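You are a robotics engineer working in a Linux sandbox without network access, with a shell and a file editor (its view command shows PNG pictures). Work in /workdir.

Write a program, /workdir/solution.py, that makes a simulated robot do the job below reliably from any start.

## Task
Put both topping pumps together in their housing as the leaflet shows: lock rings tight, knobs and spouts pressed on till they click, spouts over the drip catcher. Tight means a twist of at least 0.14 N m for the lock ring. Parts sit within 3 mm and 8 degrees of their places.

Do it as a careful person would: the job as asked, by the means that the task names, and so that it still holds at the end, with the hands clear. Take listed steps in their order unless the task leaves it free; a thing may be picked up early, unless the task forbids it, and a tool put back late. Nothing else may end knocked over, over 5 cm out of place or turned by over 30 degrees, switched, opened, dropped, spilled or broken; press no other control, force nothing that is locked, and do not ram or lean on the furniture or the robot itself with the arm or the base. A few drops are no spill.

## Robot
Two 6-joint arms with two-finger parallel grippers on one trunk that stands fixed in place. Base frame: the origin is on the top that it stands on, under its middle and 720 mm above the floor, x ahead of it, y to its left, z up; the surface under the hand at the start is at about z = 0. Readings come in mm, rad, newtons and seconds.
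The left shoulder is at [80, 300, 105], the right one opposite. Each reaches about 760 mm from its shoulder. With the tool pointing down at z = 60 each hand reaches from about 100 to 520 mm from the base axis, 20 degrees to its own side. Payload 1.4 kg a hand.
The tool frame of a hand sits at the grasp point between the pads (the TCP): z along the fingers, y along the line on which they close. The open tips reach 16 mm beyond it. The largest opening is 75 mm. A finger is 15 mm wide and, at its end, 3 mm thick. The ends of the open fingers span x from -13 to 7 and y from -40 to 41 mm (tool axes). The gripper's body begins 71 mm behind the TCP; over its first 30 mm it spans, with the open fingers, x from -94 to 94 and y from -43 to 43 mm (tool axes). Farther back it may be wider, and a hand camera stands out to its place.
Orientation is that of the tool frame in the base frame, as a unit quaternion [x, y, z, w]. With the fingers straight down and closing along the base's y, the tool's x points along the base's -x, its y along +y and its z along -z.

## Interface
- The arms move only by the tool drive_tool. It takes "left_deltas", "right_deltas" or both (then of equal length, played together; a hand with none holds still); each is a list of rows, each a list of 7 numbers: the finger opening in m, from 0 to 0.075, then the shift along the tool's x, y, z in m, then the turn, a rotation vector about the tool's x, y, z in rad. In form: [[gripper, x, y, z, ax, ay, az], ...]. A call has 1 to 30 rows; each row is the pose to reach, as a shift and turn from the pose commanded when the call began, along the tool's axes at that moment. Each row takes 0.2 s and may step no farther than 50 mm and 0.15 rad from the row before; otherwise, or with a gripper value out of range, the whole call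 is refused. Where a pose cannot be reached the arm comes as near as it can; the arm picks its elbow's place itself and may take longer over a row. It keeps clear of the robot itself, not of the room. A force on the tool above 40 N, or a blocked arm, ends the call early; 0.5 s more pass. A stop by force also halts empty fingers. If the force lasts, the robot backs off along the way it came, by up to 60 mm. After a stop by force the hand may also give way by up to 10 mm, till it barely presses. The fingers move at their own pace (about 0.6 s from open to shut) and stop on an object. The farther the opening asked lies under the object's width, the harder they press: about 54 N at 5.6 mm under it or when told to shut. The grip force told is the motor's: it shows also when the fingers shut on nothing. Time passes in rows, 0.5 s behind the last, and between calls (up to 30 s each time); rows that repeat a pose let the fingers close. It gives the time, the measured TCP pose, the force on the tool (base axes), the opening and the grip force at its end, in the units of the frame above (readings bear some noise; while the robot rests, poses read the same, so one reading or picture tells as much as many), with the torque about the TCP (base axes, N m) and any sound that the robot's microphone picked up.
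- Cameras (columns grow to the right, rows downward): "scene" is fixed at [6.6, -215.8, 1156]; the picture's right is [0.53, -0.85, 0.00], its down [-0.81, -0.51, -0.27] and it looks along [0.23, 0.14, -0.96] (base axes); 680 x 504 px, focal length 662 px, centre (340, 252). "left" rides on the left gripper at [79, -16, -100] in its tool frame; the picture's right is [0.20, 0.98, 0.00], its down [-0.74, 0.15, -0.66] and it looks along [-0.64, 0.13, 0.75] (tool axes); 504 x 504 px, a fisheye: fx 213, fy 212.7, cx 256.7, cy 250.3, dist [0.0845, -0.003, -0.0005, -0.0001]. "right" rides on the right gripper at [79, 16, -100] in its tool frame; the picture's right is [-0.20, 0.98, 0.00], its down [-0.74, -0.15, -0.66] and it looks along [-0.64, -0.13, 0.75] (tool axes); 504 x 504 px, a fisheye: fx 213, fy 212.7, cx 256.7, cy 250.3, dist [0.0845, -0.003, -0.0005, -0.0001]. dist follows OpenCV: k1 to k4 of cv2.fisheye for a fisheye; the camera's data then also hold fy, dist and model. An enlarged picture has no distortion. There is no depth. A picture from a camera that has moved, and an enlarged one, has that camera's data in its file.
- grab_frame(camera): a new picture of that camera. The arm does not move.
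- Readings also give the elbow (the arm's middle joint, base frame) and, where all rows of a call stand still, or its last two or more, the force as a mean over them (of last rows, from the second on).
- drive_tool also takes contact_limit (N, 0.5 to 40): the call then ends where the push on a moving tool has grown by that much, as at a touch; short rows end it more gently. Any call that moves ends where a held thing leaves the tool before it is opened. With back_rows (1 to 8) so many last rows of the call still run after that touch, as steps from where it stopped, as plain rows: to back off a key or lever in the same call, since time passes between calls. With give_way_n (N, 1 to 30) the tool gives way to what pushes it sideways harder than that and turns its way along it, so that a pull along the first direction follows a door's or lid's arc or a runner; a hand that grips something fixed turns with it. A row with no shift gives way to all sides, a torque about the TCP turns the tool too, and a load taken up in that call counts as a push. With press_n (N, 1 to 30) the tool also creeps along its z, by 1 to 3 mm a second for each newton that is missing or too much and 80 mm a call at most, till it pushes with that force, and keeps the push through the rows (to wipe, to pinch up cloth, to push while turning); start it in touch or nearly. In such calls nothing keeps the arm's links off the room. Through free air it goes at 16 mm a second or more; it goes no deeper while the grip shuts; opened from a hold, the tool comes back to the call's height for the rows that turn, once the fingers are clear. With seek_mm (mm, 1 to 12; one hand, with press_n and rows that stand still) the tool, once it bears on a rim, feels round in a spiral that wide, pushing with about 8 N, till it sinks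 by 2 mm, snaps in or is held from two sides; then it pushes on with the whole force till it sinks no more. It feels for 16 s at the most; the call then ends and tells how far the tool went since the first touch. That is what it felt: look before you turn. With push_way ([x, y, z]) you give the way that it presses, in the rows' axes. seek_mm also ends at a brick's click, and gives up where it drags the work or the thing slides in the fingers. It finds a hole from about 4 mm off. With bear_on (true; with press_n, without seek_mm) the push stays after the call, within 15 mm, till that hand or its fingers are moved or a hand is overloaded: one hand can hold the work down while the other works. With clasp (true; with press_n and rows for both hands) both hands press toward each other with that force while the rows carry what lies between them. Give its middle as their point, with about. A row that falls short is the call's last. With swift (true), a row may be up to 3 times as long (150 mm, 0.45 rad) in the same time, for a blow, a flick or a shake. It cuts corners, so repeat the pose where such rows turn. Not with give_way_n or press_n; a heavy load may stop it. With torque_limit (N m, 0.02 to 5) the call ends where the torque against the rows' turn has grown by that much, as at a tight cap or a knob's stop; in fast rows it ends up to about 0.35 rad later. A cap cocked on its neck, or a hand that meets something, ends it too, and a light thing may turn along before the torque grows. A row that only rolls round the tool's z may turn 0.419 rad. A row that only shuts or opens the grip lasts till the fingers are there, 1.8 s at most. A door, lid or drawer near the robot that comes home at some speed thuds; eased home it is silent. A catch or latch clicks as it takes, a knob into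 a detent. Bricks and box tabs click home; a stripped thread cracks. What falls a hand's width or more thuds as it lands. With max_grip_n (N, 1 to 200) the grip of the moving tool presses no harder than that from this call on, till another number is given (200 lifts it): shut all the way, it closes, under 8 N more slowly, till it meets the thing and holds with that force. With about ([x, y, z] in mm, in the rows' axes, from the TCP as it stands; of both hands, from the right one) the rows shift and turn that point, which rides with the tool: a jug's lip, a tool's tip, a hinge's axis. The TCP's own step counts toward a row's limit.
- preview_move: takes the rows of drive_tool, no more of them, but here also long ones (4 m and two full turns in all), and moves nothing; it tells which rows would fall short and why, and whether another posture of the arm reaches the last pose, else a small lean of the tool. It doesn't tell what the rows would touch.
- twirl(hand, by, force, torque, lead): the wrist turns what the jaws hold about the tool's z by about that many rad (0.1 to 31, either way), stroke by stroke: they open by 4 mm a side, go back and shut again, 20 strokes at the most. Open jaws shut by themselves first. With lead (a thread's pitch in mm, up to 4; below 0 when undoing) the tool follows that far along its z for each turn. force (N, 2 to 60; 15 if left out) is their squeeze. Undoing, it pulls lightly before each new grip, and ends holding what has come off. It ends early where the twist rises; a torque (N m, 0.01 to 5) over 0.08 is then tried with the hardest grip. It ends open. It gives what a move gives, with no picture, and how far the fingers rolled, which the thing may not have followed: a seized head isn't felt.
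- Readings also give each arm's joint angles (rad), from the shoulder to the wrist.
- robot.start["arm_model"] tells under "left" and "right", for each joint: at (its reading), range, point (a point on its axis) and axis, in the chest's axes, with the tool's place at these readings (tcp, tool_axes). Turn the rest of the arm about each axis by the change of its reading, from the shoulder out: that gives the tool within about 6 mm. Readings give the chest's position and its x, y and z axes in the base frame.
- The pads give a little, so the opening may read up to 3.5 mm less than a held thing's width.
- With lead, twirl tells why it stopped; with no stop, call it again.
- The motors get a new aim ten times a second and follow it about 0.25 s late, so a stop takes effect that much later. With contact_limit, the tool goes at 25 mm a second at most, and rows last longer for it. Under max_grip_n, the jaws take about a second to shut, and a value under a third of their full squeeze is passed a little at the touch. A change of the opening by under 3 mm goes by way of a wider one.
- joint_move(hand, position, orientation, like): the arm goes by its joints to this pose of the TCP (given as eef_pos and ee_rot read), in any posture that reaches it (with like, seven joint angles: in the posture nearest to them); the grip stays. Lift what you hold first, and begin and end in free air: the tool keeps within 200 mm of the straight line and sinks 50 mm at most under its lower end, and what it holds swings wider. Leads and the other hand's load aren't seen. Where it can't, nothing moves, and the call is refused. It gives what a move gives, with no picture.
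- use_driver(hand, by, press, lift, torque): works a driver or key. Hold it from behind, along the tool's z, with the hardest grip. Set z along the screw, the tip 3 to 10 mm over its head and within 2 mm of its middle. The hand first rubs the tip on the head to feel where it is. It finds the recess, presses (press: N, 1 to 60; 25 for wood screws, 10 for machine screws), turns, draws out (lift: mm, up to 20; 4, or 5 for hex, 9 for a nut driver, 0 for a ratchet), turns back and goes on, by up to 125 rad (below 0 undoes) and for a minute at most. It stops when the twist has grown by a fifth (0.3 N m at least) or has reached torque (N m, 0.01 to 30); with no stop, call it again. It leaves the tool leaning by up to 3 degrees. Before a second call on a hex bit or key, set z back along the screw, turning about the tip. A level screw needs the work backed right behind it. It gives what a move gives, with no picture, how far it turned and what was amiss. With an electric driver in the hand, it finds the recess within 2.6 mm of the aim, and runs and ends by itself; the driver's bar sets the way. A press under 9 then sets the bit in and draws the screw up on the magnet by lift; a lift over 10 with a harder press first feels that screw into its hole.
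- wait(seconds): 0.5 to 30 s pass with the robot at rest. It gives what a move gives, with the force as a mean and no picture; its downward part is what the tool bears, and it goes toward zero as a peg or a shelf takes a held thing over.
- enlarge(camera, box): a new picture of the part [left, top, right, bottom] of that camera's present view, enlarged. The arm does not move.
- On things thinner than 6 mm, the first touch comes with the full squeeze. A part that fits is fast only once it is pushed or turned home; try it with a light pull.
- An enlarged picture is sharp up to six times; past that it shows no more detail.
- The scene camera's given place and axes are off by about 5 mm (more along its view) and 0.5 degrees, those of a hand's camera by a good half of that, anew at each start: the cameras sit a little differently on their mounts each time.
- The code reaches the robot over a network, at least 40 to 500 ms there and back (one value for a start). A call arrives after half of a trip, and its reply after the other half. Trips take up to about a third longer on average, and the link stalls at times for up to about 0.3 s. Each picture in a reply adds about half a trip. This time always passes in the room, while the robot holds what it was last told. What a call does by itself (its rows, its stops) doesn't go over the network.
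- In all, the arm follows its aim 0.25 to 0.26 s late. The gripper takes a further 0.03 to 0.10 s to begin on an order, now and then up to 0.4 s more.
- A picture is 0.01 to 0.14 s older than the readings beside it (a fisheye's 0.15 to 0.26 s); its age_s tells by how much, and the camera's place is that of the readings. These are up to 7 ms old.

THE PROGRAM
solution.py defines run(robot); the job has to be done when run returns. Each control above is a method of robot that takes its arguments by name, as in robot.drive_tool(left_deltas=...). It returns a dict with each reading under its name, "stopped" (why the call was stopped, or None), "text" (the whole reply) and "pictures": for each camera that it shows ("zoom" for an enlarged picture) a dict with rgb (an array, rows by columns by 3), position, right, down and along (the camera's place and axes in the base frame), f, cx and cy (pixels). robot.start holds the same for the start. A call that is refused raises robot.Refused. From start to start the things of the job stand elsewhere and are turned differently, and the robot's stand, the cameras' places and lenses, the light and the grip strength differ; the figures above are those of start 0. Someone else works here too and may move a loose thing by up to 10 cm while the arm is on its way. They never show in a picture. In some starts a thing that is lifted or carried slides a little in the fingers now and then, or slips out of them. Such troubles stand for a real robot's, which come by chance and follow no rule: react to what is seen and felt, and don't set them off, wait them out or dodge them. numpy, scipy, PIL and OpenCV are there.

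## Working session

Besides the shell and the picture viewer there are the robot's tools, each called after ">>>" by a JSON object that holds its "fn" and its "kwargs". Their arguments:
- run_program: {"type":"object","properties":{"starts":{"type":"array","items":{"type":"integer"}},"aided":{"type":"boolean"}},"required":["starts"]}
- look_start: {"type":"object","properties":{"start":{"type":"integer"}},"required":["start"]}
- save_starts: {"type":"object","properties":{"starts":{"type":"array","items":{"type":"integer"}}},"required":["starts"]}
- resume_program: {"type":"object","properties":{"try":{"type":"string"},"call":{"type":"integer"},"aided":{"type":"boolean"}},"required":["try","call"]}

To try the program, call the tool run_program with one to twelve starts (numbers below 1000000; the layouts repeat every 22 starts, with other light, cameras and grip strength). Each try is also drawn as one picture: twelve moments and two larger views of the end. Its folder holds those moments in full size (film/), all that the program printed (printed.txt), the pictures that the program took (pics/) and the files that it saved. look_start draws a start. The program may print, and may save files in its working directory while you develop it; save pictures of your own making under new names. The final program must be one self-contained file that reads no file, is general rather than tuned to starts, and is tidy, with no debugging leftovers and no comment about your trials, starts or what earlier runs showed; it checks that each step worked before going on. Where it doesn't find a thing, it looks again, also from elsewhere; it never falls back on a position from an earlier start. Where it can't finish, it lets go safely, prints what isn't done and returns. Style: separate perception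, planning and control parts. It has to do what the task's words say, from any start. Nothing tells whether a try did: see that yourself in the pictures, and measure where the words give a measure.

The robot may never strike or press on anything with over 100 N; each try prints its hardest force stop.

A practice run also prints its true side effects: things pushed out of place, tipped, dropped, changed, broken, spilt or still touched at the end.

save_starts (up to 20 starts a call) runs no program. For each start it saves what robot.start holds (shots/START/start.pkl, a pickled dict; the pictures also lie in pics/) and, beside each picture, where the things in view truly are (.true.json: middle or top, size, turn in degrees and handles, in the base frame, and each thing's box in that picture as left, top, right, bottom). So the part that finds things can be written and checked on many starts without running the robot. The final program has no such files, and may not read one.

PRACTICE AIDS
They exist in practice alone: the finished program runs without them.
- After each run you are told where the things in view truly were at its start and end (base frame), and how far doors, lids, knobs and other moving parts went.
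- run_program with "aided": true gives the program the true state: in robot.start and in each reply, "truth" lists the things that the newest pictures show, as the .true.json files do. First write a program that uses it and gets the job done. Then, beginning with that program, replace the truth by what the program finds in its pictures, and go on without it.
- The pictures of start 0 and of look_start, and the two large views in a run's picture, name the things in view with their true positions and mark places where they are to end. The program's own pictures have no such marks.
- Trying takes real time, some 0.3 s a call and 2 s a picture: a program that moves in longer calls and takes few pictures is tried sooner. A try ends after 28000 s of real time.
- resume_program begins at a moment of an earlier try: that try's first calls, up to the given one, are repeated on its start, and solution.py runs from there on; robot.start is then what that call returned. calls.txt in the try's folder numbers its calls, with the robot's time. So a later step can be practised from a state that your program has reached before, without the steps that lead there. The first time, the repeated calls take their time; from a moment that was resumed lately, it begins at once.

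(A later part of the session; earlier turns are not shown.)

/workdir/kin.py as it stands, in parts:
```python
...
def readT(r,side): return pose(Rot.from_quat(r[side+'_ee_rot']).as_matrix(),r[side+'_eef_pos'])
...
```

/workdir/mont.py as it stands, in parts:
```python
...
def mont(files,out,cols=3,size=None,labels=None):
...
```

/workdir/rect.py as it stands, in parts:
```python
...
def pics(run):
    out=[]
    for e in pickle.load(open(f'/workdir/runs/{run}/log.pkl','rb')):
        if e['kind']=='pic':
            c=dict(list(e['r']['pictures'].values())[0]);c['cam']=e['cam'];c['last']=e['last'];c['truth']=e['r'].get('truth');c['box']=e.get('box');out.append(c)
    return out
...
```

View /tmp/m.png

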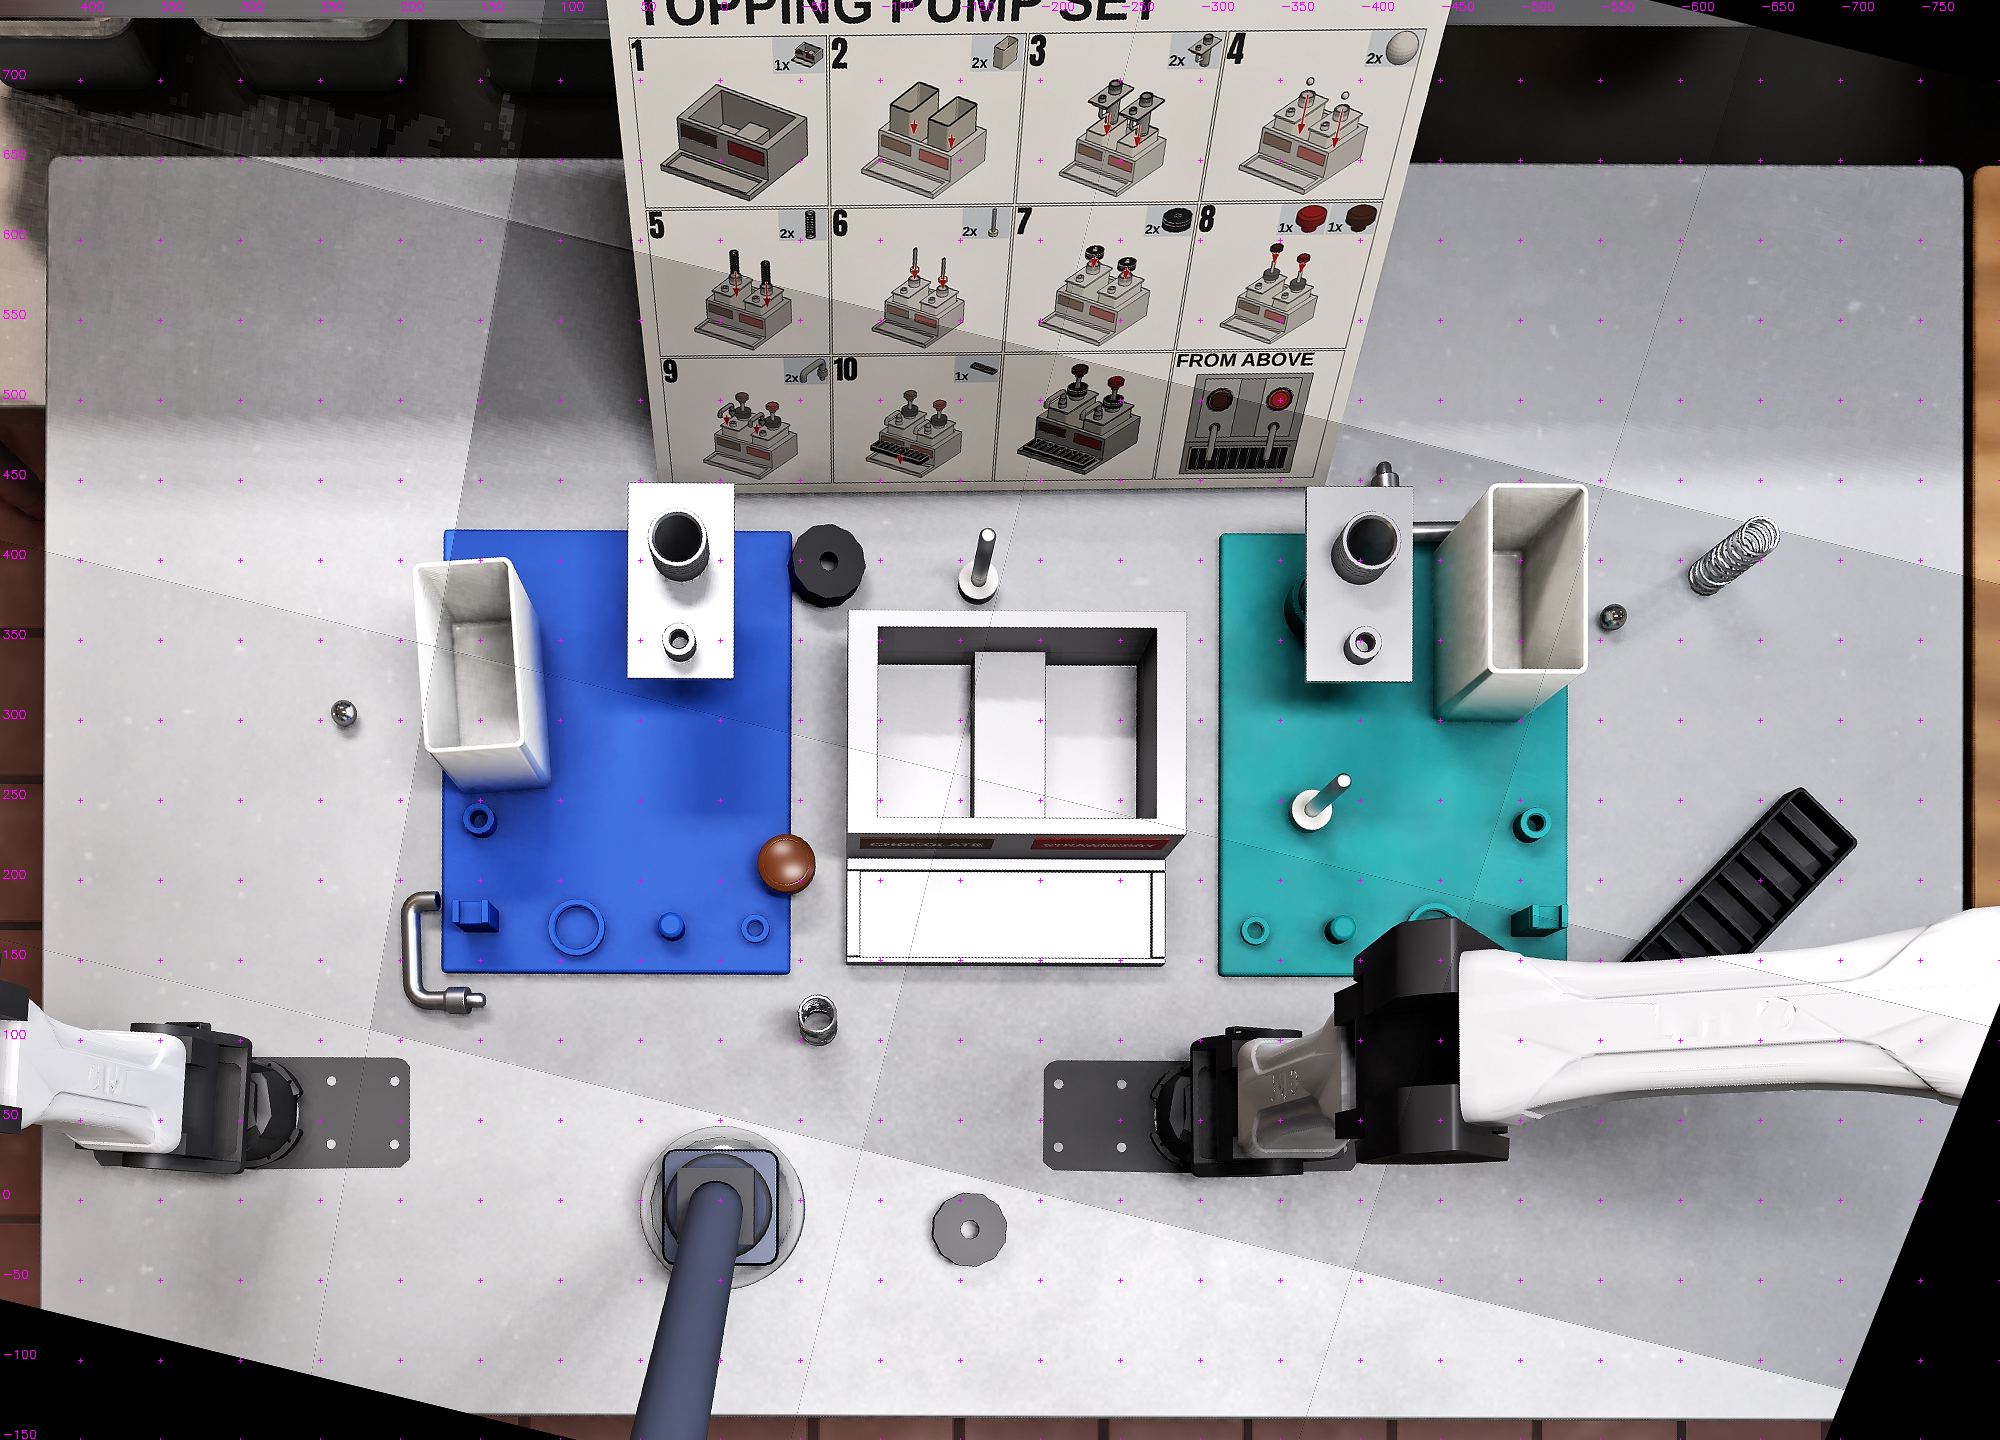

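View /tmp/s.png

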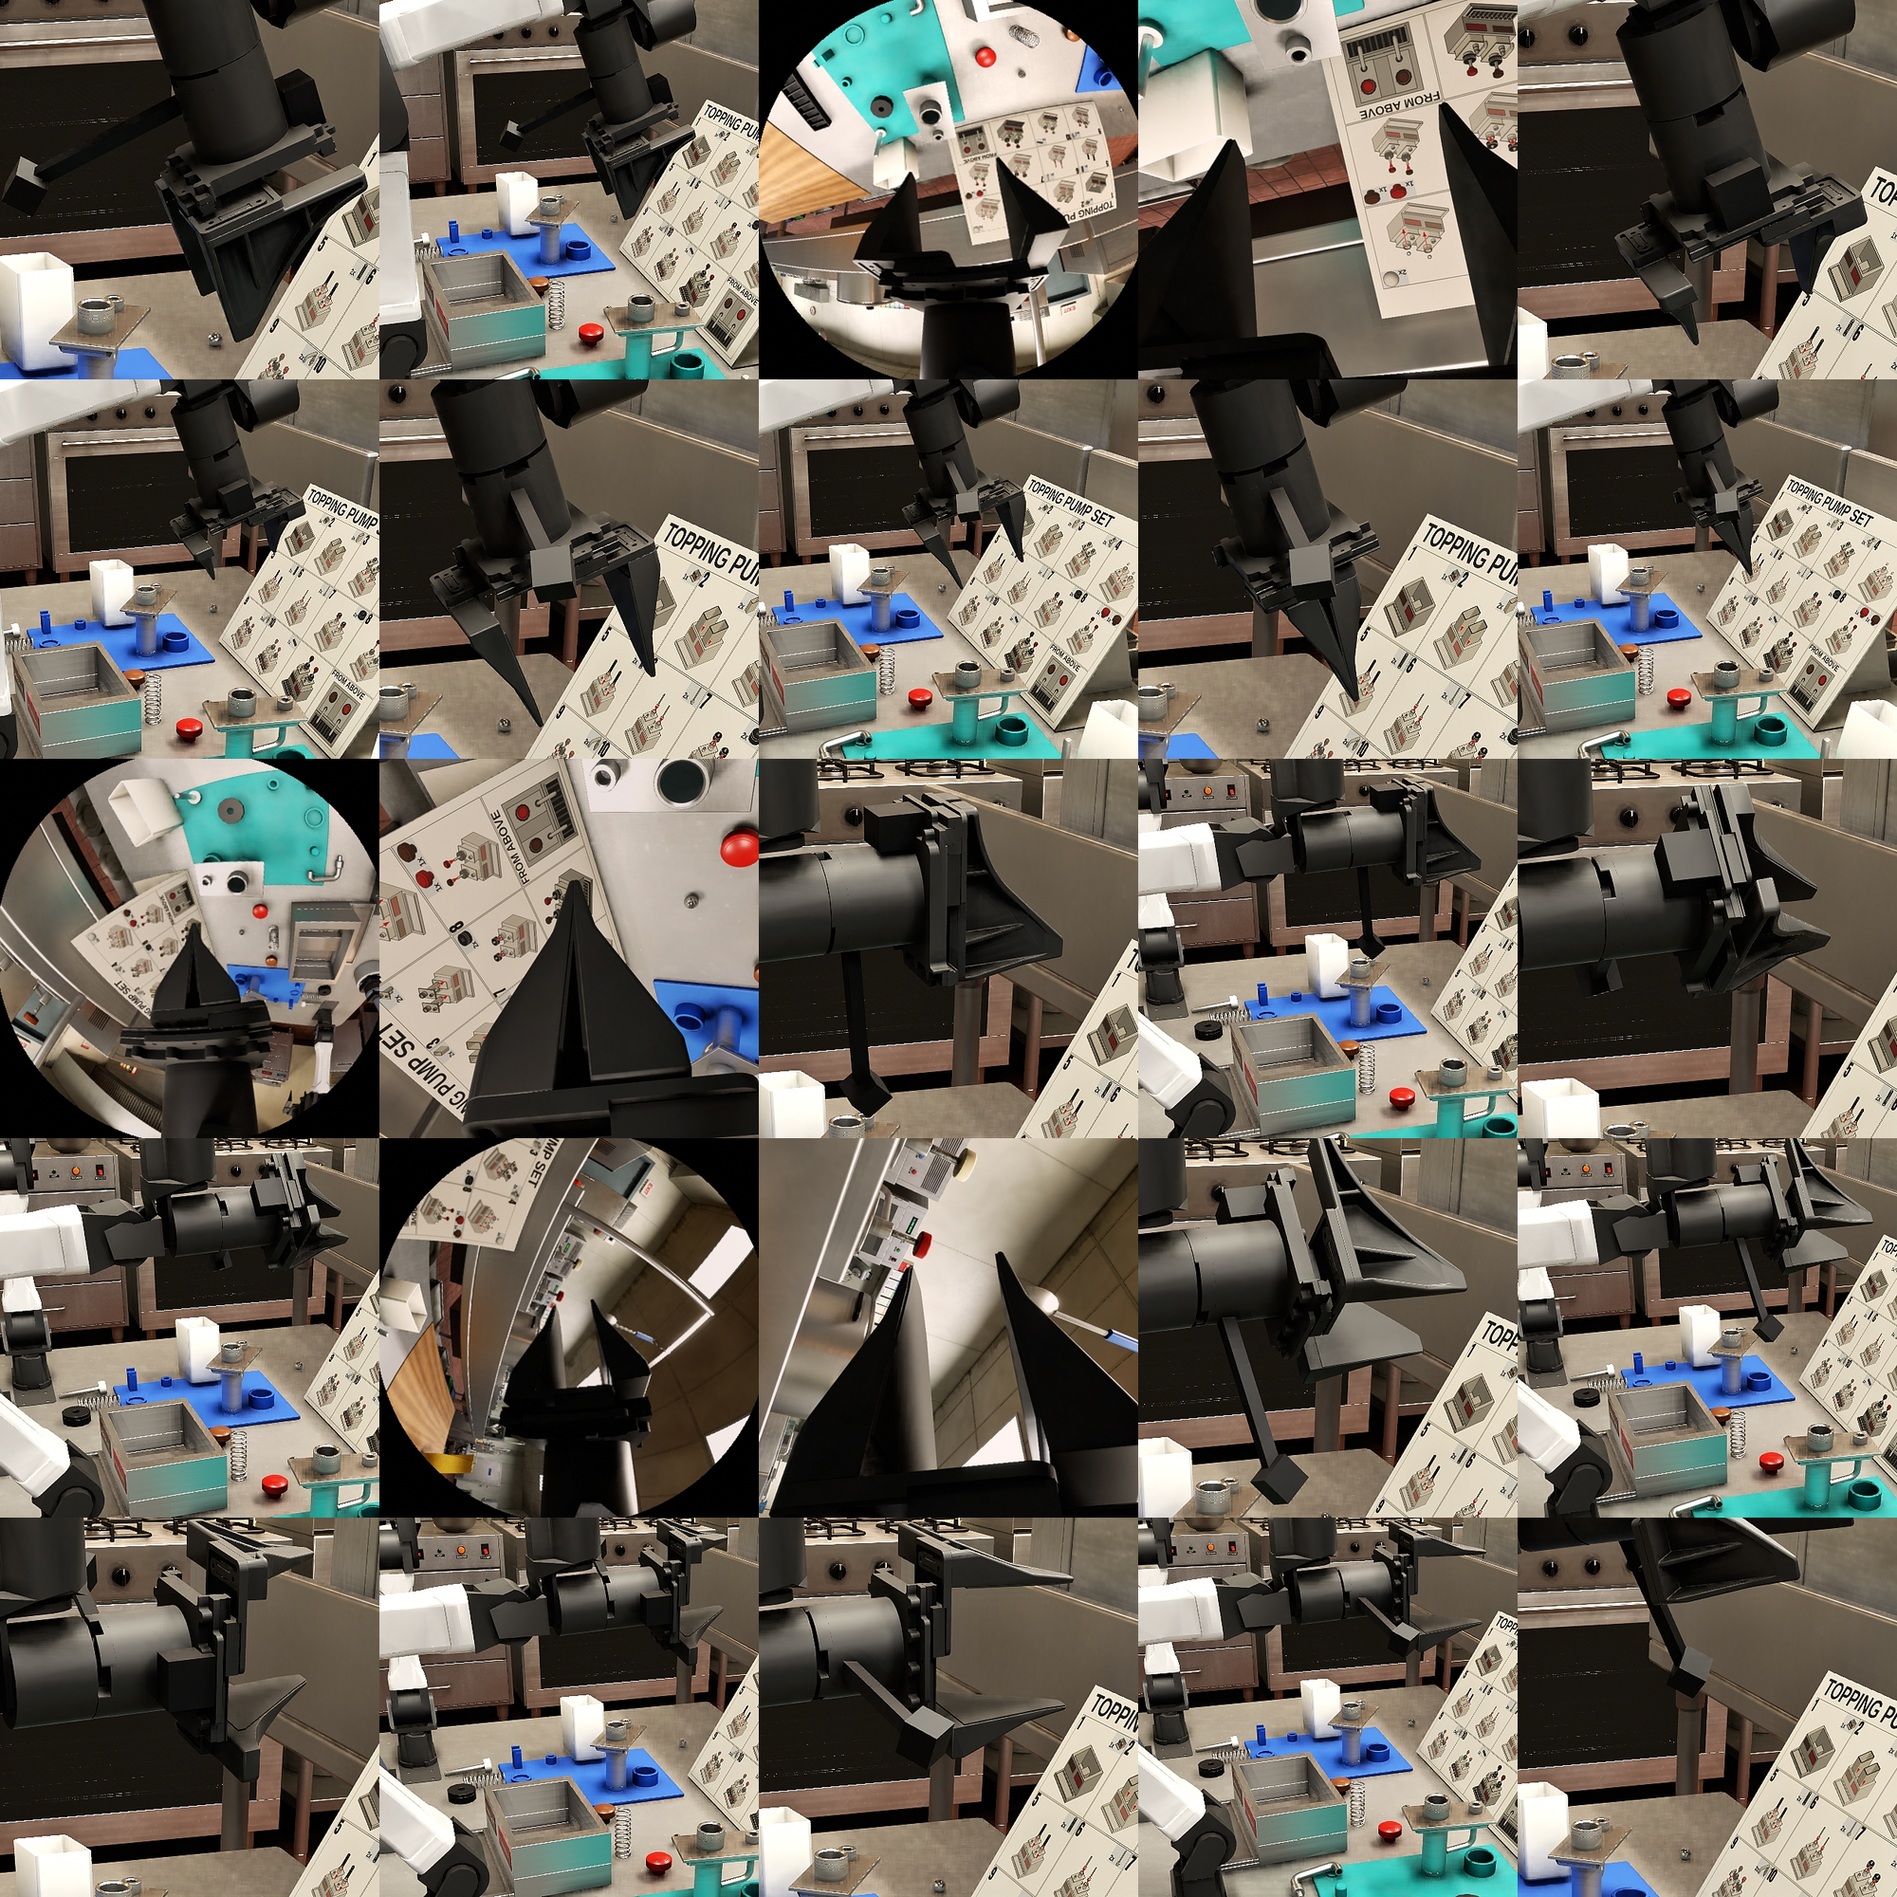

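```bash
cd /workdir; python3 -c "
from rect import *;from kin import *;from mont import mont
P=[c for c in pics('007_start12')[17:] if c['cam']=='scene']
def plane(c,o,ex,ey,u0,u1,v0,v1,s):
    T=readT(c['last'],'right');R=np.array([c['right'],c['down'],c['along']])
    us=u0+(np.arange(int((u1-u0)*s))+.5)/s;vs=v0+(np.arange(int((v1-v0)*s))+.5)/s
    Q=np.array(o)+us[None,:,None]*np.array(ex)+vs[:,None,None]*np.array(ey);X=(Q@T[:3,:3].T+T[:3,3]-c['position'])@R.T
    im=cv2.remap(c['rgb'],(c['f']*X[...,0]/X[...,2]+c['cx']-.5).astype('f4'),(c['f']*X[...,1]/X[...,2]+c['cy']-.5).astype('f4'),cv2.INTER_CUBIC)
    im=(255*(im/255)**.6).astype('u1');st=20 if s>3 else 40
    for u in range(u0,u1,st):
        cv2.putText(im,str(u),(int((u-u0)*s),12),0,.4,(255,0,255))
        for v in range(v0,v1,st):
            cv2.drawMarker(im,(int((u-u0)*s),int((v-v0)*s)),(255,0,255),0,6);cv2.putText(im,str(v),(0,int((v-v0)*s)),0,.4,(255,0,255))
    print((inv(T)@np.r_[c['position'],1]).round())
    return im
mont([plane(P[8],(0,0,0),(0,0,1),(1,0,0),-160,40,-100,100,4.5),plane(P[14],(0,0,0),(0,0,1),(0,1,0),-160,40,-100,100,4.5),plane(P[16],(0,0,0),(0,0,1),(0,1,0),-160,40,-100,100,4.5),plane(P[9],(0,0,0),(0,0,1),(1,0,0),-360,40,-240,160,2.25)],'/tmp/m.png',2)
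"
```

```text
[-201. -777. -345.    1.]
[-816.  182. -344.    1.]
[ 739. -139. -337.    1.]
[-201. -777. -345.    1.]
```

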